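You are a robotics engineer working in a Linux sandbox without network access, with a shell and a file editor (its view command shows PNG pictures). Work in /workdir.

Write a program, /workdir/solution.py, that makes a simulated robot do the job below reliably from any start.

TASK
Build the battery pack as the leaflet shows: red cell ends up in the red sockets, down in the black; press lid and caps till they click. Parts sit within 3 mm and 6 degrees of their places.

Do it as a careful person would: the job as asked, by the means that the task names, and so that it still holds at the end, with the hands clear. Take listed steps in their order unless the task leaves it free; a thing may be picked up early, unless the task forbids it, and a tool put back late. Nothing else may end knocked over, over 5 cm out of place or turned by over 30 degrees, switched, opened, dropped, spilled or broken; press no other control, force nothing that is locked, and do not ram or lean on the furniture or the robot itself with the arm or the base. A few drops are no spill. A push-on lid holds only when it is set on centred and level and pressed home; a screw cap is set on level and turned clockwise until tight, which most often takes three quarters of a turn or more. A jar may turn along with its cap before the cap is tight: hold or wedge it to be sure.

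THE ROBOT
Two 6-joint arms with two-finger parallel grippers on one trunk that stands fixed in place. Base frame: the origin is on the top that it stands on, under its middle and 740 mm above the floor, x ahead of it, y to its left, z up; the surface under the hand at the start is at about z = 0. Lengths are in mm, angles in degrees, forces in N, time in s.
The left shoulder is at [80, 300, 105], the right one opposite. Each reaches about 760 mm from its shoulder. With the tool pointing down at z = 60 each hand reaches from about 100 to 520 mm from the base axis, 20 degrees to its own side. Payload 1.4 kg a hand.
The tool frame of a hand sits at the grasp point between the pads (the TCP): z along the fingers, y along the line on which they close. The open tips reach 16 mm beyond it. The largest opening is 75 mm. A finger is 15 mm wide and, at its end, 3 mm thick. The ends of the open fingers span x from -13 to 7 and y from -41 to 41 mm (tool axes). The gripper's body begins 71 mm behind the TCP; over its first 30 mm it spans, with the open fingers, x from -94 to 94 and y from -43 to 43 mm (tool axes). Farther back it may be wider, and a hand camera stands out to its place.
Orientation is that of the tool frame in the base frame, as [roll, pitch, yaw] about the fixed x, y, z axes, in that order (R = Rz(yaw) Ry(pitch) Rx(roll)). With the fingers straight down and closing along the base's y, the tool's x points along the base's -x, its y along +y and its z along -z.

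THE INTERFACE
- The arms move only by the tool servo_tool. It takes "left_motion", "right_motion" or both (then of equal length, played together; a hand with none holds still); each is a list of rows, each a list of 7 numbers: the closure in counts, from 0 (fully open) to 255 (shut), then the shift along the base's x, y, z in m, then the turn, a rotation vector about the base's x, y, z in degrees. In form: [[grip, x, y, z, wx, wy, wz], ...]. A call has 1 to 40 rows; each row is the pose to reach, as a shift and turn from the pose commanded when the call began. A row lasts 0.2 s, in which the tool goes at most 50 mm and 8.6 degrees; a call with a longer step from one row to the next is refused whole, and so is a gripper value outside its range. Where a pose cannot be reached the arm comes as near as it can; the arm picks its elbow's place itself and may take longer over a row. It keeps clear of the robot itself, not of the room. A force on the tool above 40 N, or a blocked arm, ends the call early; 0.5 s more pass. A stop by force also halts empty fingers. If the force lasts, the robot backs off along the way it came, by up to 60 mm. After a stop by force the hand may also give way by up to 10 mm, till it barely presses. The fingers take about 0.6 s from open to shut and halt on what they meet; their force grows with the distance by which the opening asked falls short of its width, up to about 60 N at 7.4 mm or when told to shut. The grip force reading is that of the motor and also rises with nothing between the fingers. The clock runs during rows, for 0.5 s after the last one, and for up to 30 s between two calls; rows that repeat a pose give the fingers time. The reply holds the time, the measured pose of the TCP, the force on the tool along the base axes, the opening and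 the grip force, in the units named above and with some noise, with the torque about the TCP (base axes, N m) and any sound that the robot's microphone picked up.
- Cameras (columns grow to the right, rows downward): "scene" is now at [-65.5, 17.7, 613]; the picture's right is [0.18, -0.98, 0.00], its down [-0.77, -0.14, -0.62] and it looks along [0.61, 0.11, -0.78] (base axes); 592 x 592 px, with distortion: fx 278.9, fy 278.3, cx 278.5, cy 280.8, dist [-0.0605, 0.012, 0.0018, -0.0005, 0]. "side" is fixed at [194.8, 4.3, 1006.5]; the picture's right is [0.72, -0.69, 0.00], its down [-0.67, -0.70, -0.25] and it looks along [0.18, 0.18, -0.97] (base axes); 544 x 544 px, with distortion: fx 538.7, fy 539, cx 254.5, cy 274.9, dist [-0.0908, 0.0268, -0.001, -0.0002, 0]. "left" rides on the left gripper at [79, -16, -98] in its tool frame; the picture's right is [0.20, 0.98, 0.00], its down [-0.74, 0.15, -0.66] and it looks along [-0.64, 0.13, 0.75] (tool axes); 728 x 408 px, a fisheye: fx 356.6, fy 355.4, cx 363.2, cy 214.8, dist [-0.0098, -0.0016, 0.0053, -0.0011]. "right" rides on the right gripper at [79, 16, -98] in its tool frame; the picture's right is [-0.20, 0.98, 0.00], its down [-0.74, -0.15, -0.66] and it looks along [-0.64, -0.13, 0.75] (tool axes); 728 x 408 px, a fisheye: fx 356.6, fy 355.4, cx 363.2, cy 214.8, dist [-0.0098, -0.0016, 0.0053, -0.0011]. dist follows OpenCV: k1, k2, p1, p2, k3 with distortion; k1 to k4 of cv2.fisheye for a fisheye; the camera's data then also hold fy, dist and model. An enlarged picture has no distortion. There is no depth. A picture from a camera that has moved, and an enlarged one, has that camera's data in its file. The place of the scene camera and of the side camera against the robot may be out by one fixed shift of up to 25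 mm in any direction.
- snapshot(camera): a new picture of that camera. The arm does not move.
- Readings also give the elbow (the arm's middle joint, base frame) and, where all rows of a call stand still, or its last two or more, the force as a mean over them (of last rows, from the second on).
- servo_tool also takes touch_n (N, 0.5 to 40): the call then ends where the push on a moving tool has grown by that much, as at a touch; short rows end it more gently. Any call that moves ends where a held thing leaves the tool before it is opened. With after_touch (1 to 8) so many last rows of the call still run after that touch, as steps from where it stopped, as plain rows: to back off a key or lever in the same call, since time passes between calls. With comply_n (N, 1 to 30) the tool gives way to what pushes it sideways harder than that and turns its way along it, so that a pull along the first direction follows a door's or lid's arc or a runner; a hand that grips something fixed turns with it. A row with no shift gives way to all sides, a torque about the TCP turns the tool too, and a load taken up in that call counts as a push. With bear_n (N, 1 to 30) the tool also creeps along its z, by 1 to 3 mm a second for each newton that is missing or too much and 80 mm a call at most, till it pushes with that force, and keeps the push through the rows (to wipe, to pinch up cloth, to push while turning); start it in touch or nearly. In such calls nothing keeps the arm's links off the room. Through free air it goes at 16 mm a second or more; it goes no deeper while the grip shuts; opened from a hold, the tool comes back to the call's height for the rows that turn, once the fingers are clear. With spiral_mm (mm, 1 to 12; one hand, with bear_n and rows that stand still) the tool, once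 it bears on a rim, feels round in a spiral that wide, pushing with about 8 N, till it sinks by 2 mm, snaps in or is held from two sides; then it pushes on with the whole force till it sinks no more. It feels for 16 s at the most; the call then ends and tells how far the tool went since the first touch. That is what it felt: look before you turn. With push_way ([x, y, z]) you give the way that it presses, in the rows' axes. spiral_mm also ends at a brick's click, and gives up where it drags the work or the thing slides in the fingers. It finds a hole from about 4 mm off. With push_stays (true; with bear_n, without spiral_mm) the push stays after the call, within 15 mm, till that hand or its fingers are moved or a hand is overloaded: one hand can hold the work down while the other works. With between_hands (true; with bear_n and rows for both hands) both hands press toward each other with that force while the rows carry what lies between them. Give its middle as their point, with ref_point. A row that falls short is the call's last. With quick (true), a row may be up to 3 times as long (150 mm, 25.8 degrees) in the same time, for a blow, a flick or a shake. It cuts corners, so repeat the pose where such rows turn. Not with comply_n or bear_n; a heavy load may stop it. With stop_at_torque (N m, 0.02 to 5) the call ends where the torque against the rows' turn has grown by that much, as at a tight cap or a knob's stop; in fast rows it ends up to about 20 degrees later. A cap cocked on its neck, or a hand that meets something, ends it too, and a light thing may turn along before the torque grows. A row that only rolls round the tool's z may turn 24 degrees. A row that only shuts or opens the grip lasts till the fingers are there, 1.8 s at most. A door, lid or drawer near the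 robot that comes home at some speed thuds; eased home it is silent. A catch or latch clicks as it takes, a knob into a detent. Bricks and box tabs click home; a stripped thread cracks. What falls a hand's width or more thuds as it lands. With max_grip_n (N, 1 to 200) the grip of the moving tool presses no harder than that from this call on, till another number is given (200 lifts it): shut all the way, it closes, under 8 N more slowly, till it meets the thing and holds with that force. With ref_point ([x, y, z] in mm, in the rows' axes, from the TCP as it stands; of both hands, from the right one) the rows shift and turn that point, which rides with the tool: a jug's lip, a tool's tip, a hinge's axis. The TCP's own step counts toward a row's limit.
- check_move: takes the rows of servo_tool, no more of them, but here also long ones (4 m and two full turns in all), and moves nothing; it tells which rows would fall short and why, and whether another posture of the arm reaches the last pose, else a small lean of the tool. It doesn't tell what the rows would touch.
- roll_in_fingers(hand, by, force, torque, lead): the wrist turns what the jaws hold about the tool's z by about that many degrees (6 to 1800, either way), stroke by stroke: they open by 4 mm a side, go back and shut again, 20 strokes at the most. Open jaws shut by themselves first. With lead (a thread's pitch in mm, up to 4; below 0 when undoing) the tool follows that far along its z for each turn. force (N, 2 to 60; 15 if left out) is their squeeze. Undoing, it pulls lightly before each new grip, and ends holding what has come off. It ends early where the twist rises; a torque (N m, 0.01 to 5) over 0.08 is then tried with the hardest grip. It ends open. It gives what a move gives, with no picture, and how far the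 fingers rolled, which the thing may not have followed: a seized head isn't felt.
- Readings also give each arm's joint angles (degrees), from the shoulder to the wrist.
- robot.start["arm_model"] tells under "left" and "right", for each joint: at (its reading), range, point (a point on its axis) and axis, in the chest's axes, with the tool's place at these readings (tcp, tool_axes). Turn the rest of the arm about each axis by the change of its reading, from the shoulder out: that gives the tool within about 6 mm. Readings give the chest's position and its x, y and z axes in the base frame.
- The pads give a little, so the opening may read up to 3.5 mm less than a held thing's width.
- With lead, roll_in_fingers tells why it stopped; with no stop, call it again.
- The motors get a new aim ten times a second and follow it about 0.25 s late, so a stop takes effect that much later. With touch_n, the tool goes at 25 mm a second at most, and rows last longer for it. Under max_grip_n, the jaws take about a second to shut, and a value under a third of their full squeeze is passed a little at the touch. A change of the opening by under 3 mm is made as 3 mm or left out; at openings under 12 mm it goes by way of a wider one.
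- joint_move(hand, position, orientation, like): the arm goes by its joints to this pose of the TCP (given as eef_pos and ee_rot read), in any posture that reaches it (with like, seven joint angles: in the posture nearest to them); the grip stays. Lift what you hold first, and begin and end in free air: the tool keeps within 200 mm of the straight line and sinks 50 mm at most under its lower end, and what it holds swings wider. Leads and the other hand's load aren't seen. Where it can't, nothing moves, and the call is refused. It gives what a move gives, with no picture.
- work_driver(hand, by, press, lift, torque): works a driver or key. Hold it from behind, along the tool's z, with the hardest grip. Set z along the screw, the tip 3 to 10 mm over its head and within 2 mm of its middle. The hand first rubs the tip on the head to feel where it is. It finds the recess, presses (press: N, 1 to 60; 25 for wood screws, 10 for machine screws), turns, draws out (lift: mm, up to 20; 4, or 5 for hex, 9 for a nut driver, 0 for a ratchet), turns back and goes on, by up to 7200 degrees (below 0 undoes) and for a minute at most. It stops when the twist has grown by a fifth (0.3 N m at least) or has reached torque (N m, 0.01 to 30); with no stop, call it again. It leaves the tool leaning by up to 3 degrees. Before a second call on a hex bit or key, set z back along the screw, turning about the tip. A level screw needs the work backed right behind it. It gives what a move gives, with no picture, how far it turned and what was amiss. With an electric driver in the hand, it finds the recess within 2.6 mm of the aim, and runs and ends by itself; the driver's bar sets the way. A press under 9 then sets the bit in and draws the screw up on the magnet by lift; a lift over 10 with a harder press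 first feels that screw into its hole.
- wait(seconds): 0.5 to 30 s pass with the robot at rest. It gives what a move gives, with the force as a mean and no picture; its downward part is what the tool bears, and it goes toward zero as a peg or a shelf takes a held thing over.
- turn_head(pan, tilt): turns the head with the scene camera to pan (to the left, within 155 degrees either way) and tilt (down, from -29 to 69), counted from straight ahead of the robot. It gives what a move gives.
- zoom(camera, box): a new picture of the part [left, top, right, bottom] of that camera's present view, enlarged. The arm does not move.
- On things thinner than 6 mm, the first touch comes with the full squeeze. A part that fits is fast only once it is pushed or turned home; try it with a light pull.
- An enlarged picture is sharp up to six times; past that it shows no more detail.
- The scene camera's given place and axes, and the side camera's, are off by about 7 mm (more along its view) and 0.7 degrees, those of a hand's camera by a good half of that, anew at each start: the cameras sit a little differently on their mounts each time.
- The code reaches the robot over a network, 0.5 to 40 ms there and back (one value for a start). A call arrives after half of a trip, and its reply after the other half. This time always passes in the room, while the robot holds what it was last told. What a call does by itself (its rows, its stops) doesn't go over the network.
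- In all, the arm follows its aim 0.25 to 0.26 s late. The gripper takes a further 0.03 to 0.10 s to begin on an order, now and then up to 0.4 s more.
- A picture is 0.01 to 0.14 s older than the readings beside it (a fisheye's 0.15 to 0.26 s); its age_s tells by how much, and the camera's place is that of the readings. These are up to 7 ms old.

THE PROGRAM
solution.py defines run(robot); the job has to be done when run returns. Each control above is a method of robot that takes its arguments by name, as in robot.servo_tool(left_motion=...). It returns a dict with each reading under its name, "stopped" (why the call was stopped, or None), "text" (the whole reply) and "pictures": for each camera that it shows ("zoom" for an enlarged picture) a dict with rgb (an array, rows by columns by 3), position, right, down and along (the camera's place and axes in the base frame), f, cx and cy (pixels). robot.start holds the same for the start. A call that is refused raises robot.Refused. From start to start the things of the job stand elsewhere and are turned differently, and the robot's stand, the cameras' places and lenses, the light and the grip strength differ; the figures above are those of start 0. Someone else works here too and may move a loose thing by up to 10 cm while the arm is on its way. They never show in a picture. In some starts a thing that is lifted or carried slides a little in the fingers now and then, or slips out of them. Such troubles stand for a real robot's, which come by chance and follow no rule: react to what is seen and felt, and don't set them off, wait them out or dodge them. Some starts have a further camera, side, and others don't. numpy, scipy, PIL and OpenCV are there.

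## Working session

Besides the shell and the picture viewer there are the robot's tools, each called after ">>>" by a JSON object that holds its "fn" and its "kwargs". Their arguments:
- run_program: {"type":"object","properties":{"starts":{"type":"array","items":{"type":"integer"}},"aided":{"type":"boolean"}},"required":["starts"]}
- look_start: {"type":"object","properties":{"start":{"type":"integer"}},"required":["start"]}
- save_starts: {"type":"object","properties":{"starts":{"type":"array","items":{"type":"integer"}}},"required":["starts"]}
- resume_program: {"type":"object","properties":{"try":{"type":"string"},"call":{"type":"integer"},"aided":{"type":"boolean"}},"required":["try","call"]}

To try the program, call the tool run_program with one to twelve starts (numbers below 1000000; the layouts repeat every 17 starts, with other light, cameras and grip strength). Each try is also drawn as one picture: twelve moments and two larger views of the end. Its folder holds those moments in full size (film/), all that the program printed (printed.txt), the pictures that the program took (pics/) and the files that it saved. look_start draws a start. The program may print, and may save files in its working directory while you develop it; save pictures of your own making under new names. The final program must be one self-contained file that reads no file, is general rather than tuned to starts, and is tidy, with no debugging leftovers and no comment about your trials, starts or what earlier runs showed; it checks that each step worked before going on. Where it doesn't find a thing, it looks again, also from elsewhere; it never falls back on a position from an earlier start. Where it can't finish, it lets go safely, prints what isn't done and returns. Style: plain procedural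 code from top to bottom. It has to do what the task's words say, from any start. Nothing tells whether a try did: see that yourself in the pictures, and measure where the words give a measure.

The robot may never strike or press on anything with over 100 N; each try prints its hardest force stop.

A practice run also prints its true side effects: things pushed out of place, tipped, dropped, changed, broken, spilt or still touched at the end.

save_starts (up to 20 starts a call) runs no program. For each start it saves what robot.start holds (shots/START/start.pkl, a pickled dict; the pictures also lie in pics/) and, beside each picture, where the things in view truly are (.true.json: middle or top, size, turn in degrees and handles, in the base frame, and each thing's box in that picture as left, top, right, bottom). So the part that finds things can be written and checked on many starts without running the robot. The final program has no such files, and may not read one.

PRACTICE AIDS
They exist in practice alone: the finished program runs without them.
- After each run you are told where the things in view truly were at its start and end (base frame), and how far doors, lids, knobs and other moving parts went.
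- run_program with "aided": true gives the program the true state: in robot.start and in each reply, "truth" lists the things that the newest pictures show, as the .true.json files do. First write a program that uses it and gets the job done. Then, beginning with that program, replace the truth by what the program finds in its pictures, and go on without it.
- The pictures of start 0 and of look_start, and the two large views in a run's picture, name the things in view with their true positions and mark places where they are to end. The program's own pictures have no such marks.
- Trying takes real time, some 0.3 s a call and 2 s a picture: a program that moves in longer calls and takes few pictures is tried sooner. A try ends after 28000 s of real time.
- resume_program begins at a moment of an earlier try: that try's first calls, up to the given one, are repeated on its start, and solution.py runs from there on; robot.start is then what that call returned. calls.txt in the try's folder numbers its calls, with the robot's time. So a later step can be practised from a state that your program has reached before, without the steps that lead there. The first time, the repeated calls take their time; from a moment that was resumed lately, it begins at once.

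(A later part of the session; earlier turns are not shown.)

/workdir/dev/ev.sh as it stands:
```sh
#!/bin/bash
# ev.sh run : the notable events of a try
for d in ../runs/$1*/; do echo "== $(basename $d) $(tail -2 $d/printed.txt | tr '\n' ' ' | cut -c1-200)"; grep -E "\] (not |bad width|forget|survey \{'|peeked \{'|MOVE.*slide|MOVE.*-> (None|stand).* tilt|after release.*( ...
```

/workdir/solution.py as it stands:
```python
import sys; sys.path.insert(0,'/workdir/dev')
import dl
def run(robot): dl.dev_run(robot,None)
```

>>> {"fn": "run_program", "kwargs": {"starts": [76,77,78,82,83,84,69,70,71,72,75,74], "aided": true}}

```text
start 76: the program ran to its end; ended at 1331 s after 678 calls; force stops 0; side effects: bp board is still touched; picture: runs/025_start76/film.png
truly, at the start (base frame, mm): cell holder middle [377.0, 221.0, 48.0], turned -142.0 degrees; pack cell middle [562.0, 189.0, 33.0], turned 59.0 degrees; pack cell middle [654.0, 480.0, 33.0], turned -162.0 degrees; pack cell middle [569.0, 507.0, 33.0], turned -79.0 degrees; pack cell middle [481.0, 204.0, 33.0], turned 81.0 degrees; pack cell middle [587.0, 404.0, 38.0], turned -132.0 degrees; pack cell middle [533.0, 403.0, 38.0], turned -132.0 degrees; pack cell middle [509.0, 377.0, 38.0], turned -132.0 degrees; pack cell middle [515.0, 323.0, 38.0], turned -132.0 degrees; contact bridge middle [244.0, 111.0, 12.0], turned -154.0 degrees; contact bridge middle [2.0, -113.0, 12.0], turned -155.0 degrees; contact bridge middle [352.0, -223.0, 12.0], turned -79.0 degrees; contact bridge middle [270.0, -100.0, 12.0], turned 43.0 degrees; balancer board middle [410.0, 66.0, 7.0], turned -164.0 degrees; pack lid middle [205.0, 305.0, 5.0], turned 49.0 degrees; red terminal cap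 middle [477.0, 136.0, 9.0], turned -162.0 degrees
truly, at the end (base frame, mm): cell holder middle [377.0, 221.0, 48.0], turned -142.0 degrees; pack cell middle [380.0, 246.0, 40.0], turned 98.0 degrees; pack cell middle [326.0, 204.0, 40.0], turned 136.0 degrees; pack cell middle [353.0, 225.0, 40.0], turned -89.0 degrees; pack cell middle [406.0, 267.0, 40.0], turned 122.0 degrees; pack cell middle [348.0, 175.0, 40.0], turned -117.0 degrees; pack cell middle [375.0, 197.0, 40.0], turned -97.0 degrees; pack cell middle [402.0, 218.0, 40.0], turned -133.0 degrees; pack cell middle [429.0, 239.0, 40.0], turned -83.0 degrees; contact bridge middle [417.0, 253.0, 75.0], turned -142.0 degrees; contact bridge middle [364.0, 211.0, 75.0], turned 38.0 degrees; contact bridge middle [337.0, 190.0, 75.0], turned 38.0 degrees; contact bridge middle [391.0, 232.0, 75.0], turned 38.0 degrees; balancer board middle [236.0, 517.0, 319.0], turned 34.0 degrees; pack lid middle [205.0, 305.0, 5.0], turned 49.0 degrees; red terminal cap middle [477.0, 136.0, 9.0], turned -162.0 degrees
The board slipped out of the left hand.
Not done: board at (108, 0); lid at (0, 0); red cap at (-107, -18); black cap at (-107, 18).
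calls 678 real 1979 clock 1331.5

start 77: the program ran to its end; ended at 1290 s after 759 calls; force stops 0; side effects: none; picture: runs/025_start77/film.png
truly, at the start (base frame, mm): cell holder middle [366.0, -242.0, 48.0], turned -45.0 degrees; pack cell middle [173.0, -337.0, 33.0], turned -179.0 degrees; pack cell middle [114.0, -172.0, 33.0], turned 146.0 degrees; pack cell middle [126.0, 33.0, 33.0], turned 89.0 degrees; pack cell middle [365.0, -96.0, 33.0], turned -77.0 degrees; pack cell middle [283.0, 66.0, 38.0], turned -65.0 degrees; pack cell middle [262.0, 17.0, 38.0], turned -65.0 degrees; pack cell middle [278.0, -16.0, 38.0], turned -65.0 degrees; pack cell middle [329.0, -31.0, 38.0], turned -65.0 degrees; contact bridge middle [644.0, -387.0, 12.0], turned 83.0 degrees; contact bridge middle [484.0, -392.0, 12.0], turned 160.0 degrees; contact bridge middle [429.0, -115.0, 12.0], turned -47.0 degrees; contact bridge middle [571.0, -622.0, 12.0], turned 4.0 degrees; balancer board middle [274.0, -308.0, 7.0], turned -31.0 degrees; pack lid middle [293.0, -489.0, 5.0], turned -162.0 degrees; red terminal cap middle [687.0, -493.0, 9.0], turned 82.0 degrees
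truly, at the end (base frame, mm): cell holder middle [366.0, -242.0, 48.0], turned -45.0 degrees; pack cell middle [317.0, -219.0, 40.0], turned -164.0 degrees; pack cell middle [342.0, -243.0, 40.0], turned 70.0 degrees; pack cell middle [389.0, -290.0, 40.0], turned -11.0 degrees; pack cell middle [366.0, -267.0, 40.0], turned -137.0 degrees; pack cell middle [343.0, -193.0, 40.0], turned -150.0 degrees; pack cell middle [391.0, -241.0, 40.0], turned 149.0 degrees; pack cell middle [367.0, -217.0, 40.0], turned -164.0 degrees; pack cell middle [415.0, -265.0, 40.0], turned 105.0 degrees; contact bridge middle [354.0, -230.0, 75.0], turned 136.0 degrees; contact bridge middle [378.0, -254.0, 75.0], turned 135.0 degrees; contact bridge middle [402.0, -278.0, 75.0], turned -46.0 degrees; contact bridge middle [331.0, -206.0, 75.0], turned -45.0 degrees; balancer board middle [443.0, -318.0, 35.0], turned -45.0 degrees; pack lid middle [366.0, -242.0, 92.0], turned 135.0 degrees; red terminal cap middle [278.0, -179.0, 36.0], turned 46.0 degrees
The pack is built.
calls 759 real 1790 clock 1289.6

start 78: the program ran to its end; ended at 1372 s after 798 calls; force stops 0; side effects: none; picture: runs/025_start78/film.png
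truly, at the start (base frame, mm): cell holder middle [409.0, 51.0, 48.0], turned 135.0 degrees; pack cell middle [262.0, 285.0, 33.0], turned -26.0 degrees; pack cell middle [252.0, 360.0, 33.0], turned -7.0 degrees; pack cell middle [313.0, 409.0, 33.0], turned 113.0 degrees; pack cell middle [486.0, 242.0, 33.0], turned 57.0 degrees; pack cell middle [398.0, 324.0, 38.0], turned -90.0 degrees; pack cell middle [358.0, 288.0, 38.0], turned -90.0 degrees; pack cell middle [358.0, 252.0, 38.0], turned -90.0 degrees; pack cell middle [398.0, 216.0, 38.0], turned -90.0 degrees; contact bridge middle [374.0, -331.0, 12.0], turned 131.0 degrees; contact bridge middle [225.0, -150.0, 12.0], turned -172.0 degrees; contact bridge middle [400.0, -438.0, 12.0], turned 141.0 degrees; contact bridge middle [335.0, -118.0, 12.0], turned 127.0 degrees; balancer board middle [345.0, -235.0, 7.0], turned -26.0 degrees; pack lid middle [154.0, 41.0, 5.0], turned -109.0 degrees; red terminal cap middle [255.0, 44.0, 9.0], turned 91.0 degrees
truly, at the end (base frame, mm): cell holder middle [409.0, 51.0, 48.0], turned 135.0 degrees; pack cell middle [410.0, 76.0, 40.0], turned -74.0 degrees; pack cell middle [434.0, 52.0, 40.0], turned -96.0 degrees; pack cell middle [458.0, 27.0, 40.0], turned 23.0 degrees; pack cell middle [386.0, 100.0, 40.0], turned 25.0 degrees; pack cell middle [384.0, 50.0, 40.0], turned -133.0 degrees; pack cell middle [360.0, 75.0, 40.0], turned -136.0 degrees; pack cell middle [433.0, 2.0, 40.0], turned -85.0 degrees; pack cell middle [409.0, 26.0, 40.0], turned -117.0 degrees; contact bridge middle [373.0, 87.0, 75.0], turned 135.0 degrees; contact bridge middle [421.0, 39.0, 75.0], turned 135.0 degrees; contact bridge middle [397.0, 64.0, 75.0], turned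 135.0 degrees; contact bridge middle [446.0, 15.0, 75.0], turned 135.0 degrees; balancer board middle [333.0, 128.0, 35.0], turned -45.0 degrees; pack lid middle [409.0, 51.0, 92.0], turned -45.0 degrees; red terminal cap middle [497.0, -12.0, 36.0], turned -163.0 degrees
The pack is built.
calls 798 real 1810 clock 1372.2

start 82: the program ran to its end; ended at 1275 s after 766 calls; force stops 0; side effects: none; picture: runs/025_start82/film.png
truly, at the start (base frame, mm): cell holder middle [388.0, 194.0, 48.0], turned -137.0 degrees; pack cell middle [515.0, 171.0, 33.0], turned -2.0 degrees; pack cell middle [544.0, 442.0, 33.0], turned -26.0 degrees; pack cell middle [452.0, 91.0, 33.0], turned -167.0 degrees; pack cell middle [464.0, 459.0, 33.0], turned -179.0 degrees; pack cell middle [694.0, 356.0, 38.0], turned -122.0 degrees; pack cell middle [641.0, 346.0, 38.0], turned -122.0 degrees; pack cell middle [622.0, 315.0, 38.0], turned -122.0 degrees; pack cell middle [637.0, 264.0, 38.0], turned -122.0 degrees; contact bridge middle [230.0, -9.0, 12.0], turned -3.0 degrees; contact bridge middle [326.0, -112.0, 12.0], turned -81.0 degrees; contact bridge middle [143.0, 169.0, 12.0], turned -135.0 degrees; contact bridge middle [109.0, -83.0, 12.0], turned 10.0 degrees; balancer board middle [390.0, 27.0, 7.0], turned -73.0 degrees; pack lid middle [251.0, 406.0, 5.0], turned 30.0 degrees; red terminal cap middle [415.0, 114.0, 9.0], turned -84.0 degrees
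truly, at the end (base frame, mm): cell holder middle [388.0, 194.0, 48.0], turned -137.0 degrees; pack cell middle [363.0, 196.0, 40.0], turned 35.0 degrees; pack cell middle [338.0, 173.0, 40.0], turned -143.0 degrees; pack cell middle [388.0, 219.0, 40.0], turned -93.0 degrees; pack cell middle [413.0, 242.0, 40.0], turned -179.0 degrees; pack cell middle [363.0, 146.0, 40.0], turned 177.0 degrees; pack cell middle [388.0, 169.0, 40.0], turned -76.0 degrees; pack cell middle [413.0, 192.0, 40.0], turned -139.0 degrees; pack cell middle [438.0, 216.0, 40.0], turned -57.0 degrees; contact bridge middle [425.0, 229.0, 75.0], turned 43.0 degrees; contact bridge middle [375.0, 182.0, 75.0], turned -137.0 degrees; contact bridge middle [351.0, 159.0, 75.0], turned -137.0 degrees; contact bridge middle [401.0, 206.0, 75.0], turned 42.0 degrees; balancer board middle [309.0, 121.0, 35.0], turned 43.0 degrees; pack lid middle [388.0, 194.0, 92.0], turned 43.0 degrees; red terminal cap middle [454.0, 280.0, 36.0], turned 10.0 degrees
The pack is built.
calls 766 real 1768 clock 1275.2

start 83: the program ran to its end; ended at 1855 s after 1117 calls; force stops 0; side effects: none; picture: runs/025_start83/film.png
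truly, at the start (base frame, mm): cell holder middle [279.0, 345.0, 48.0], turned 146.0 degrees; pack cell middle [417.0, 384.0, 33.0], turned 179.0 degrees; pack cell middle [495.0, 500.0, 33.0], turned -35.0 degrees; pack cell middle [452.0, 283.0, 33.0], turned 150.0 degrees; pack cell middle [247.0, 194.0, 33.0], turned -176.0 degrees; pack cell middle [626.0, 431.0, 38.0], turned -141.0 degrees; pack cell middle [573.0, 440.0, 38.0], turned -141.0 degrees; pack cell middle [545.0, 417.0, 38.0], turned -141.0 degrees; pack cell middle [542.0, 363.0, 38.0], turned -141.0 degrees; contact bridge middle [155.0, 235.0, 12.0], turned 10.0 degrees; contact bridge middle [168.0, -52.0, 12.0], turned 108.0 degrees; contact bridge middle [351.0, 95.0, 12.0], turned 20.0 degrees; contact bridge middle [131.0, 31.0, 12.0], turned -95.0 degrees; balancer board middle [418.0, 161.0, 7.0], turned 38.0 degrees; pack lid middle [354.0, 559.0, 5.0], turned -147.0 degrees; red terminal cap middle [360.0, 203.0, 9.0], turned -118.0 degrees
truly, at the end (base frame, mm): cell holder middle [279.0, 345.0, 48.0], turned 146.0 degrees; pack cell middle [303.0, 350.0, 40.0], turned 130.0 degrees; pack cell middle [247.0, 389.0, 40.0], turned -68.0 degrees; pack cell middle [275.0, 370.0, 40.0], turned 112.0 degrees; pack cell middle [331.0, 331.0, 40.0], turned -50.0 degrees; pack cell middle [227.0, 359.0, 40.0], turned -93.0 degrees; pack cell middle [255.0, 340.0, 40.0], turned 175.0 degrees; pack cell middle [283.0, 321.0, 40.0], turned 151.0 degrees; pack cell middle [311.0, 302.0, 40.0], turned -162.0 degrees; contact bridge middle [237.0, 374.0, 75.0], turned 145.0 degrees; contact bridge middle [265.0, 355.0, 75.0], turned -34.0 degrees; contact bridge middle [320.0, 316.0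, 75.0], turned 145.0 degrees; contact bridge middle [293.0, 335.0, 75.0], turned -34.0 degrees; balancer board middle [191.0, 406.0, 35.0], turned -34.0 degrees; pack lid middle [279.0, 345.0, 92.0], turned 146.0 degrees; red terminal cap middle [377.0, 300.0, 36.0], turned -5.0 degrees
The pack is built.
calls 1117 real 2559 clock 1854.6

start 84: the program ran to its end; ended at 1268 s after 753 calls; force stops 0; side effects: none; picture: runs/025_start84/film.png
truly, at the start (base frame, mm): cell holder middle [354.0, 244.0, 48.0], turned -129.0 degrees; pack cell middle [668.0, 263.0, 33.0], turned 137.0 degrees; pack cell middle [492.0, 401.0, 33.0], turned 54.0 degrees; pack cell middle [514.0, 567.0, 33.0], turned -37.0 degrees; pack cell middle [487.0, 330.0, 33.0], turned 86.0 degrees; pack cell middle [630.0, 423.0, 38.0], turned -139.0 degrees; pack cell middle [577.0, 429.0, 38.0], turned -139.0 degrees; pack cell middle [550.0, 406.0, 38.0], turned -139.0 degrees; pack cell middle [549.0, 352.0, 38.0], turned -139.0 degrees; contact bridge middle [105.0, -90.0, 12.0], turned -117.0 degrees; contact bridge middle [432.0, 53.0, 12.0], turned 51.0 degrees; contact bridge middle [484.0, 139.0, 12.0], turned -51.0 degrees; contact bridge middle [246.0, 39.0, 12.0], turned -55.0 degrees; balancer board middle [524.0, 262.0, 7.0], turned 44.0 degrees; pack lid middle [337.0, 423.0, 5.0], turned -151.0 degrees; red terminal cap middle [193.0, 58.0, 9.0], turned -28.0 degrees
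truly, at the end (base frame, mm): cell holder middle [354.0, 244.0, 48.0], turned -129.0 degrees; pack cell middle [308.0, 216.0, 40.0], turned 104.0 degrees; pack cell middle [351.0, 269.0, 40.0], turned 80.0 degrees; pack cell middle [329.0, 242.0, 40.0], turned -109.0 degrees; pack cell middle [373.0, 295.0, 40.0], turned 119.0 degrees; pack cell middle [336.0, 193.0, 40.0], turned 158.0 degrees; pack cell middle [357.0, 219.0, 40.0], turned -110.0 degrees; pack cell middle [379.0, 246.0, 40.0], turned -126.0 degrees; pack cell middle [400.0, 272.0, 40.0], turned -74.0 degrees; contact bridge middle [365.0, 258.0, 75.0], turned -130.0 degrees; contact bridge middle [343.0, 231.0, 75.0], turned 50.0 degrees; contact bridge middle [321.0, 204.0, 75.0], turned -129.0 degrees; contact bridge middle [386.0, 283.0, 75.0], turned 50.0 degrees; balancer board middle [285.0, 160.0, 35.0], turned 50.0 degrees; pack lid middle [354.0, 244.0, 92.0], turned -129.0 degrees; red terminal cap middle [408.0, 338.0, 36.0], turned 36.0 degrees
The pack is built.
calls 753 real 1782 clock 1267.8

start 69: the program ran to its end; ended at 1420 s after 777 calls; force stops 0; side effects: none; picture: runs/025_start69/film.png
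truly, at the start (base frame, mm): cell holder middle [372.0, 58.0, 48.0], turned -30.0 degrees; pack cell middle [216.0, 44.0, 33.0], turned -14.0 degrees; pack cell middle [524.0, 312.0, 33.0], turned 179.0 degrees; pack cell middle [253.0, 267.0, 33.0], turned 33.0 degrees; pack cell middle [202.0, 235.0, 33.0], turned 160.0 degrees; pack cell middle [398.0, 324.0, 38.0], turned -90.0 degrees; pack cell middle [358.0, 288.0, 38.0], turned -90.0 degrees; pack cell middle [358.0, 252.0, 38.0], turned -90.0 degrees; pack cell middle [398.0, 216.0, 38.0], turned -90.0 degrees; contact bridge middle [320.0, -130.0, 12.0], turned 83.0 degrees; contact bridge middle [569.0, -258.0, 12.0], turned 72.0 degrees; contact bridge middle [180.0, -180.0, 12.0], turned 143.0 degrees; contact bridge middle [586.0, -357.0, 12.0], turned 148.0 degrees; balancer board middle [287.0, -381.0, 7.0], turned 10.0 degrees; pack lid middle [113.0, 54.0, 5.0], turned -97.0 degrees; red terminal cap middle [391.0, -340.0, 9.0], turned 97.0 degrees
truly, at the end (base frame, mm): cell holder middle [372.0, 58.0, 48.0], turned -30.0 degrees; pack cell middle [408.0, 17.0, 40.0], turned 30.0 degrees; pack cell middle [319.0, 68.0, 40.0], turned 127.0 degrees; pack cell middle [378.0, 34.0, 40.0], turned 18.0 degrees; pack cell middle [349.0, 51.0, 40.0], turned 129.0 degrees; pack cell middle [425.0, 48.0, 40.0], turned -135.0 degrees; pack cell middle [337.0, 99.0, 40.0], turned -120.0 degrees; pack cell middle [367.0, 82.0, 40.0], turned -55.0 degrees; pack cell middle [396.0, 65.0, 40.0], turned -103.0 degrees; contact bridge middle [416.0, 33.0, 75.0], turned 150.0 degrees; contact bridge middle [387.0, 50.0, 75.0], turned 150.0 degrees; contact bridge middle [358.0, 66.0, 75.0], turned 150.0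 degrees; contact bridge middle [328.0, 84.0, 75.0], turned 150.0 degrees; balancer board middle [467.0, 4.0, 35.0], turned 150.0 degrees; pack lid middle [372.0, 58.0, 92.0], turned -30.0 degrees; red terminal cap middle [271.0, 96.0, 36.0], turned 105.0 degrees
The pack is built.
calls 777 real 1850 clock 1419.5

start 70: the program ran to its end; ended at 1552 s after 868 calls; force stops 0; side effects: none; picture: runs/025_start70/film.png
truly, at the start (base frame, mm): cell holder middle [357.0, 261.0, 48.0], turned 41.0 degrees; pack cell middle [687.0, 512.0, 33.0], turned -96.0 degrees; pack cell middle [511.0, 342.0, 33.0], turned -5.0 degrees; pack cell middle [421.0, 450.0, 33.0], turned 39.0 degrees; pack cell middle [341.0, 445.0, 33.0], turned 5.0 degrees; pack cell middle [763.0, 368.0, 38.0], turned -137.0 degrees; pack cell middle [709.0, 372.0, 38.0], turned -137.0 degrees; pack cell middle [683.0, 348.0, 38.0], turned -137.0 degrees; pack cell middle [684.0, 294.0, 38.0], turned -137.0 degrees; contact bridge middle [614.0, 212.0, 12.0], turned -65.0 degrees; contact bridge middle [383.0, 162.0, 12.0], turned -38.0 degrees; contact bridge middle [316.0, -134.0, 12.0], turned 95.0 degrees; contact bridge middle [208.0, 102.0, 12.0], turned 22.0 degrees; balancer board middle [494.0, 165.0, 7.0], turned -52.0 degrees; pack lid middle [231.0, 336.0, 5.0], turned 32.0 degrees; red terminal cap middle [249.0, -61.0, 9.0], turned 76.0 degrees
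truly, at the end (base frame, mm): cell holder middle [357.0, 261.0, 48.0], turned 40.0 degrees; pack cell middle [356.0, 236.0, 40.0], turned -158.0 degrees; pack cell middle [382.0, 258.0, 40.0], turned 30.0 degrees; pack cell middle [307.0, 241.0, 40.0], turned -131.0 degrees; pack cell middle [408.0, 280.0, 40.0], turned -25.0 degrees; pack cell middle [330.0, 214.0, 40.0], turned -113.0 degrees; pack cell middle [333.0, 263.0, 40.0], turned 154.0 degrees; pack cell middle [358.0, 286.0, 40.0], turned -96.0 degrees; pack cell middle [385.0, 308.0, 40.0], turned -162.0 degrees; contact bridge middle [319.0, 228.0, 75.0], turned -139.0 degrees; contact bridge middle [370.0, 272.0, 75.0], turned -139.0 degrees; contact bridge middle [345.0, 250.0, 75.0], turned 40.0 degrees; contact bridge middle [397.0, 294.0, 75.0], turned 40.0 degrees; balancer board middle [439.0, 331.0, 35.0], turned 40.0 degrees; pack lid middle [357.0, 261.0, 92.0], turned 41.0 degrees; red terminal cap middle [288.0, 178.0, 36.0], turned 160.0 degrees
The pack is built.
calls 868 real 2128 clock 1551.9

start 71: the program ran to its end; ended at 1247 s after 753 calls; force stops 0; side effects: none; picture: runs/025_start71/film.png
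truly, at the start (base frame, mm): cell holder middle [385.0, 186.0, 48.0], turned -136.0 degrees; pack cell middle [405.0, 324.0, 33.0], turned -53.0 degrees; pack cell middle [620.0, 501.0, 33.0], turned 8.0 degrees; pack cell middle [512.0, 113.0, 33.0], turned 64.0 degrees; pack cell middle [523.0, 449.0, 33.0], turned -93.0 degrees; pack cell middle [672.0, 330.0, 38.0], turned -165.0 degrees; pack cell middle [626.0, 359.0, 38.0], turned -165.0 degrees; pack cell middle [592.0, 349.0, 38.0], turned -165.0 degrees; pack cell middle [567.0, 301.0, 38.0], turned -165.0 degrees; contact bridge middle [253.0, -45.0, 12.0], turned 132.0 degrees; contact bridge middle [118.0, 85.0, 12.0], turned -126.0 degrees; contact bridge middle [290.0, -170.0, 12.0], turned -139.0 degrees; contact bridge middle [129.0, -129.0, 12.0], turned -100.0 degrees; balancer board middle [446.0, 84.0, 7.0], turned -95.0 degrees; pack lid middle [271.0, 213.0, 5.0], turned 40.0 degrees; red terminal cap middle [270.0, 353.0, 9.0], turned -148.0 degrees
truly, at the end (base frame, mm): cell holder middle [385.0, 185.0, 48.0], turned -136.0 degrees; pack cell middle [409.0, 234.0, 40.0], turned -35.0 degrees; pack cell middle [336.0, 163.0, 40.0], turned -65.0 degrees; pack cell middle [385.0, 210.0, 40.0], turned 123.0 degrees; pack cell middle [360.0, 187.0, 40.0], turned -79.0 degrees; pack cell middle [361.0, 137.0, 40.0], turned 134.0 degrees; pack cell middle [385.0, 161.0, 40.0], turned -121.0 degrees; pack cell middle [410.0, 184.0, 40.0], turned -148.0 degrees; pack cell middle [434.0, 208.0, 40.0], turned -119.0 degrees; contact bridge middle [397.0, 197.0, 75.0], turned -136.0 degrees; contact bridge middle [422.0, 221.0, 75.0], turned -136.0 degrees; contact bridge middle [348.0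, 150.0, 75.0], turned -136.0 degrees; contact bridge middle [373.0, 174.0, 75.0], turned -136.0 degrees; balancer board middle [308.0, 111.0, 35.0], turned 43.0 degrees; pack lid middle [385.0, 185.0, 92.0], turned 44.0 degrees; red terminal cap middle [450.0, 273.0, 36.0], turned 15.0 degrees
The pack is built.
calls 753 real 1799 clock 1247.3

start 72: the program ran to its end; ended at 1894 s after 1055 calls; force stops 1, the hardest at 42 N; side effects: none; picture: runs/025_start72/film.png
truly, at the start (base frame, mm): cell holder middle [410.0, 221.0, 48.0], turned 89.0 degrees; pack cell middle [512.0, 356.0, 33.0], turned 83.0 degrees; pack cell middle [197.0, 575.0, 33.0], turned 67.0 degrees; pack cell middle [403.0, 593.0, 33.0], turned 1.0 degrees; pack cell middle [294.0, 533.0, 33.0], turned 109.0 degrees; pack cell middle [367.0, 514.0, 38.0], turned -84.0 degrees; pack cell middle [331.0, 474.0, 38.0], turned -84.0 degrees; pack cell middle [335.0, 438.0, 38.0], turned -84.0 degrees; pack cell middle [379.0, 406.0, 38.0], turned -84.0 degrees; contact bridge middle [240.0, -143.0, 12.0], turned -155.0 degrees; contact bridge middle [309.0, 141.0, 12.0], turned -42.0 degrees; contact bridge middle [524.0, 127.0, 12.0], turned 151.0 degrees; contact bridge middle [212.0, 32.0, 12.0], turned -37.0 degrees; balancer board middle [227.0, 138.0, 9.0], turned 70.0 degrees; pack lid middle [197.0, 255.0, 5.0], turned -70.0 degrees; red terminal cap middle [518.0, 37.0, 9.0], turned 116.0 degrees
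truly, at the end (base frame, mm): cell holder middle [410.0, 221.0, 48.0], turned 89.0 degrees; pack cell middle [428.0, 238.0, 40.0], turned 79.0 degrees; pack cell middle [393.0, 272.0, 40.0], turned -89.0 degrees; pack cell middle [428.0, 204.0, 40.0], turned -44.0 degrees; pack cell middle [427.0, 170.0, 40.0], turned 108.0 degrees; pack cell middle [429.0, 272.0, 40.0], turned 178.0 degrees; pack cell middle [393.0, 238.0, 40.0], turned -75.0 degrees; pack cell middle [392.0, 204.0, 40.0], turned 86.0 degrees; pack cell middle [392.0, 170.0, 40.0], turned 91.0 degrees; contact bridge middle [410.0, 238.0, 75.0], turned -91.0 degrees; contact bridge middle [410.0, 204.0, 75.0], turned -91.0 degrees; contact bridge middle [411.0, 272.0, 75.0], turned 90.0 degrees; contact bridge middle [410.0, 170.0, 75.0], turned 89.0 degrees; balancer board middle [412.0, 329.0, 35.0], turned 89.0 degrees; pack lid middle [410.0, 221.0, 92.0], turned 89.0 degrees; red terminal cap middle [427.0, 113.0, 36.0], turned 169.0 degrees
The pack is built.
calls 1055 real 2435 clock 1893.5

start 75: the program ran to its end; ended at 1482 s after 942 calls; force stops 0; side effects: none; picture: runs/025_start75/film.png
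truly, at the start (base frame, mm): cell holder middle [450.0, 174.0, 48.0], turned -79.0 degrees; pack cell middle [492.0, 468.0, 33.0], turned 141.0 degrees; pack cell middle [729.0, 259.0, 33.0], turned 74.0 degrees; pack cell middle [569.0, 539.0, 33.0], turned 0.0 degrees; pack cell middle [671.0, 250.0, 33.0], turned -40.0 degrees; pack cell middle [615.0, 359.0, 38.0], turned -157.0 degrees; pack cell middle [566.0, 381.0, 38.0], turned -157.0 degrees; pack cell middle [533.0, 367.0, 38.0], turned -157.0 degrees; pack cell middle [516.0, 316.0, 38.0], turned -157.0 degrees; contact bridge middle [170.0, 175.0, 12.0], turned -113.0 degrees; contact bridge middle [305.0, -85.0, 12.0], turned 147.0 degrees; contact bridge middle [215.0, 55.0, 12.0], turned 90.0 degrees; contact bridge middle [250.0, 295.0, 12.0], turned -41.0 degrees; balancer board middle [283.0, 234.0, 7.0], turned -66.0 degrees; pack lid middle [339.0, 385.0, 5.0], turned 101.0 degrees; red terminal cap middle [94.0, 16.0, 9.0], turned 79.0 degrees
truly, at the end (base frame, mm): cell holder middle [440.0, 171.0, 48.0], turned -84.0 degrees; pack cell middle [428.0, 118.0, 40.0], turned 56.0 degrees; pack cell middle [417.0, 219.0, 40.0], turned 85.0 degrees; pack cell middle [424.0, 152.0, 40.0], turned -83.0 degrees; pack cell middle [420.0, 186.0, 40.0], turned -45.0 degrees; pack cell middle [452.0, 223.0, 40.0], turned -143.0 degrees; pack cell middle [456.0, 190.0, 40.0], turned 126.0 degrees; pack cell middle [459.0, 156.0, 40.0], turned 123.0 degrees; pack cell middle [463.0, 122.0, 40.0], turned 113.0 degrees; contact bridge middle [434.0, 221.0, 75.0], turned -84.0 degrees; contact bridge middle [438.0, 188.0, 75.0], turned -83.0 degrees; contact bridge middle [445.0, 120.0, 75.0],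 turned 96.0 degrees; contact bridge middle [442.0, 154.0, 75.0], turned -84.0 degrees; balancer board middle [451.0, 64.0, 35.0], turned 96.0 degrees; pack lid middle [440.0, 171.0, 92.0], turned -84.0 degrees; red terminal cap middle [410.0, 275.0, 36.0], turned 36.0 degrees
The board slipped out of the right hand.
The pack is built.
calls 942 real 2208 clock 1481.6

start 74: the program ran to its end; ended at 2024 s after 1019 calls; force stops 1, the hardest at 42 N; side effects: none; picture: runs/025_start74/film.png
truly, at the start (base frame, mm): cell holder middle [356.0, 30.0, 48.0], turned 6.0 degrees; pack cell middle [96.0, -146.0, 33.0], turned -139.0 degrees; pack cell middle [366.0, 129.0, 33.0], turned -123.0 degrees; pack cell middle [128.0, 25.0, 33.0], turned -127.0 degrees; pack cell middle [54.0, -69.0, 33.0], turned 107.0 degrees; pack cell middle [69.0, 145.0, 38.0], turned 4.0 degrees; pack cell middle [107.0, 107.0, 38.0], turned 4.0 degrees; pack cell middle [143.0, 109.0, 38.0], turned 4.0 degrees; pack cell middle [177.0, 151.0, 38.0], turned 4.0 degrees; contact bridge middle [417.0, 197.0, 12.0], turned 61.0 degrees; contact bridge middle [643.0, 114.0, 12.0], turned 176.0 degrees; contact bridge middle [691.0, 184.0, 12.0], turned -91.0 degrees; contact bridge middle [685.0, -45.0, 12.0], turned -36.0 degrees; balancer board middle [370.0, -122.0, 7.0], turned -58.0 degrees; pack lid middle [380.0, -62.0, 5.0], turned 0.0 degrees; red terminal cap middle [625.0, 11.0, 9.0], turned 23.0 degrees
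truly, at the end (base frame, mm): cell holder middle [355.0, -115.0, 48.0], turned 5.0 degrees; pack cell middle [306.0, -137.0, 40.0], turned -178.0 degrees; pack cell middle [340.0, -134.0, 40.0], turned -85.0 degrees; pack cell middle [408.0, -128.0, 40.0], turned 179.0 degrees; pack cell middle [374.0, -132.0, 40.0], turned 21.0 degrees; pack cell middle [303.0, -101.0, 40.0], turned -70.0 degrees; pack cell middle [337.0, -98.0, 40.0], turned -78.0 degrees; pack cell middle [370.0, -96.0, 40.0], turned 35.0 degrees; pack cell middle [404.0, -93.0, 40.0], turned 48.0 degrees; contact bridge middle [406.0, -110.0, 75.0], turned 5.0 degrees; contact bridge middle [375.0, -117.0, 80.0], turned 178.0 degrees; contact bridge middle [339.0, -116.0, 75.0], turned -176.0 degrees; contact bridge middle [304.0, -119.0, 75.0], turned 5.0 degrees; balancer board middle [564.0, 54.0, 7.0], turned 7.0 degrees; pack lid middle [390.0, -169.0, 5.0], turned 5.0 degrees; red terminal cap middle [625.0, 11.0, 9.0], turned 23.0 degrees
Not done: board at (108, 0); lid at (0, 0); red cap at (-107, -18); black cap at (-107, 18).
calls 1019 real 2738 clock 2023.9
```

```bash
cd /workdir/dev; ./ev.sh 025 100 | grep -vE "MOVE.*-> (None|stand)" | uniq -f1 -c | sed 's/^ *//' | cut -c1-120 | head -150
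```

```text
1 == 025_start69 The pack is built. calls 777 real 1850 clock 1419.5 
1 [344] forget bridge 4 [572 -251. 0]
1 [344] NSW bridge 4 True False inf 0
1 [599] pressing 28 [0 1. 20] [-2 1 -3] 1
1 [678] pressing 28 [-0 -0 18] [-3 0 -4] 1
1 [771] pressing 45 [-0 -1 22] [-6 4 -8] 1
1 == 025_start70 The pack is built. calls 868 real 2128 clock 1551.9 
1 [20] forget cell 2 [695 290 32]
1 [20] forget cell 6 [717 368. 32]
1 [20] forget cell 7 [771 363 32]
1 [708] pressing 28 [-2 0 18.] [-0 -0 -2] 1
1 [771] pressing 36 [1 -0 17] [-4 3 -5] 1
1 [862] pressing 28 [-0 0 14] [-2 0 -3] 1
1 == 025_start71 The pack is built. calls 753 real 1799 clock 1247.3 
1 [433] NSW bridge 4 True True 49 2
1 [537] after release board None 0
1 [595] pressing 36 [0 -1 22] [-2 1 -6] 1
1 [656] pressing 36 [-0 0 21] [-4 -0 -6] 1
2 [731] after release black_cap None 0
1 [748] pressing 28 [2 0 19] [0 0 -4] 1
1 == 025_start72 The pack is built. calls 1055 real 2435 clock 1893.5 
1 [78] forget cell 2 [341 478 37]
11 [86] bad width 0 18
1 [868] pressing 28 [-0 0 20] [-1 0 -4] 1
1 [990] pressing 36 [-1 -2 25.] [-3. 0 -6] 1
1 [1049] pressing 28 [-1 -3 20] [-3 -3 -7] 1
1 == 025_start74 Not done: board at (108, 0); lid at (0, 0); red cap at (-107, -18); black cap at (-107, 18). calls 1019
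1 [417] MOVE right bridge 3 None [697 -54 0] slide [-138 -80. 0.] tilt 45
1 [437] forget bridge 3 [697 -54 0]
1 [503] not placed board
1 [507] not ready high board
1 [572] after release board None 0
1 [595] forget lid [391 -65 -0]
2 [611] after release board None 0
1 [615] forget holder [368 26 0]
1 [646] survey {'holder': 1}
1 [681] peeked {'holder': 1}
1 [712] survey {'holder': 1}
1 [747] peeked {'holder': 1}
1 [779] survey {'holder': 1}
1 [814] peeked {'holder': 1}
1 [848] survey {'holder': 1}
1 [883] peeked {'holder': 1}
1 [915] survey {'holder': 1}
1 [950] peeked {'holder': 1}
1 [981] survey {'holder': 1}
1 [1016] peeked {'holder': 1}
1 == 025_start75 The pack is built. calls 942 real 2208 clock 1481.6 
1 [483] not ready high board
1 [484] forget board [182 17 58]
1 [674] not placed board
1 [742] after release board None 0
1 [796] pressing 28 [-2 1. 19] [-2 1 -4] 1
1 [852] pressing 28 [-2 -1 16] [0 1 -3] 1
1 [938] pressing 28 [0 0. 19] [-0 1 -4] 1
1 == 025_start76 Not done: board at (108, 0); lid at (0, 0); red cap at (-107, -18); black cap at (-107, 18). calls 678 
1 [478] forget board [437 77 17]
1 [493] survey {'board': 1}
1 [528] peeked {'board': 1}
1 [542] survey {'board': 1}
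1 [577] peeked {'board': 1}
1 [592] survey {'board': 1}
1 [627] peeked {'board': 1}
1 [641] survey {'board': 1}
1 [676] peeked {'board': 1}
1 == 025_start77 The pack is built. calls 759 real 1790 clock 1289.6 
1 [311] forget bridge [432 -113 0]
1 [311] NSW bridge True True inf 0
1 [595] pressing 28 [-1 0 19.] [-0 -0 -3] 1
1 [700] pressing 36 [2 1. 21.] [-3 -1 -5] 1
1 [753] pressing 28 [-0 -0 16] [-0 1 -3] 1
1 == 025_start78 The pack is built. calls 798 real 1810 clock 1372.2 
1 [50] bad width 0 18
1 [127] forget cell [357 295 37]
1 [611] pressing 28 [0 -0 19] [-1 2 -4] 1
3 [664] not ready high red_cap
1 [741] pressing 36 [-1 -1 23] [-3 -2 -10] 1
1 [793] pressing 28 [-0 0. 20] [-0 -1 -5] 1
1 == 025_start82 The pack is built. calls 766 real 1768 clock 1275.2 
1 [576] pressing 36 [1 1 23] [-4 1 -5] 1
1 [664] pressing 28 [1 1. 19] [-2 1 -4] 1
2 [741] after release black_cap None 0
1 [761] pressing 28 [1 0 18] [-2 0 -3] 1
1 == 025_start83 The pack is built. calls 1117 real 2559 clock 1854.6 
1 [410] forget bridge 4 [155 233 0]
1 [410] NSW bridge 4 True True inf 0
1 [549] pressing 12 [-1 -1 11.] [0 -0 -0] 1
1 [608] pressing 28 [-1 0 20] [0 -0 -3] 1
3 [777] not placed black_cap
1 [1112] pressing 36 [0 -0 23.] [-1 -0 -3] 1
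1 == 025_start84 The pack is built. calls 753 real 1782 clock 1267.8 
1 [573] pressing 36 [-0 2 21] [-3 0 -4] 1
1 [626] pressing 36 [1 1 23.] [-1 0 -4] 1
2 [731] after release black_cap None 0
1 [749] pressing 28 [1 0 20.] [-1 -0 -3] 1
```

```bash
cd /workdir; ls; ls dev; wc -l dev/p*.py; ls -d runs/025* tries/025* 2>/dev/null | head -20; cat dev/res.sh dev/ev.sh dev/tr.sh
```

```text
__pycache__
dev
pics
runs
shots
solution.py
start0
truthlib.py
__pycache__
build.py
cal17.pkl
crop.py
data
dl.py
ed.py
ev.sh
gs.py
p0_base.py
p1_kin.py
p2_shapes.py
p3_fit.py
p4_belief.py
p5_look.py
p6_find.py
p7_room.py
p8_plan.py
p9_move.py
pA_watch.py
pB_job.py
replay.py
res.sh
show.py
sim.py
t1.py
t10.py
t11.py
t12.py
t13.py
t14.py
t15.py
t16.py
t17.py
t18.py
t19.py
t2.py
t20.py
t21.py
t22.py
t23.py
t24.py
t25.py
t3.py
t4.py
t5.py
t6.py
t7.py
t8.py
t9.py
tr.sh
x0.py
x1.py
   127 dev/p0_base.py
    75 dev/p1_kin.py
   175 dev/p2_shapes.py
   229 dev/p3_fit.py
   182 dev/p4_belief.py
    68 dev/p5_look.py
   262 dev/p6_find.py
   185 dev/p7_room.py
   316 dev/p8_plan.py
   150 dev/p9_move.py
   287 dev/pA_watch.py
   369 dev/pB_job.py
  2425 total
runs/025_start69
runs/025_start70
runs/025_start71
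runs/025_start72
runs/025_start74
runs/025_start75
runs/025_start76
runs/025_start77
runs/025_start78
runs/025_start82
runs/025_start83
runs/025_start84
#!/bin/bash
# [X=exp.py] res.sh [run call] : write the dev solution.py
R=",None"; if [ -n "$1" ]; then R=",('$1',$2)"; fi
if [ -n "$X" ]; then R="$R,'$X'"; fi
cat > /workdir/solution.py <<E
import sys; sys.path.insert(0,'/workdir/dev')
import dl
def run(robot): dl.dev_run(robot$R)
E
#!/bin/bash
# ev.sh run : the notable events of a try
for d in ../runs/$1*/; do echo "== $(basename $d) $(tail -2 $d/printed.txt | tr '\n' ' ' | cut -c1-200)"; grep -E "\] (not |bad width|forget|survey \{'|peeked \{'|MOVE.*slide|MOVE.*-> (None|stand).* tilt|after release.*(None|False))|pressing.* 1$|pressing 54|slipped" $d/trace.txt | grep -vE "MOVE (left|right) [a-z_]+( [0-9])? (left|right) " | sed -E 's/np.float64//g; s/array//g; s/ +/ /g; s/\[ /[/g; s/ \]/]/g; s/([0-9])\.[0-9]+/\1/g; s/ grasp.*//; s/not seen or not workable/NSW/' | cut -c1-${2:-110}; done
#!/bin/bash
# tr.sh run from to [grep pattern] [width]
f=$(ls -d ../runs/$1*/ | head -1)trace.txt
awk -v a=$2 -v b=$3 '/^\[/{n=substr($1,2)+0} n>=a && n<=b' $f | grep -E "${4:-.}" | sed -E 's/np.float64//g; s/array//g; s/ +/ /g; s/\[ /[/g; s/ \]/]/g' | cut -c1-${5:-190}
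```

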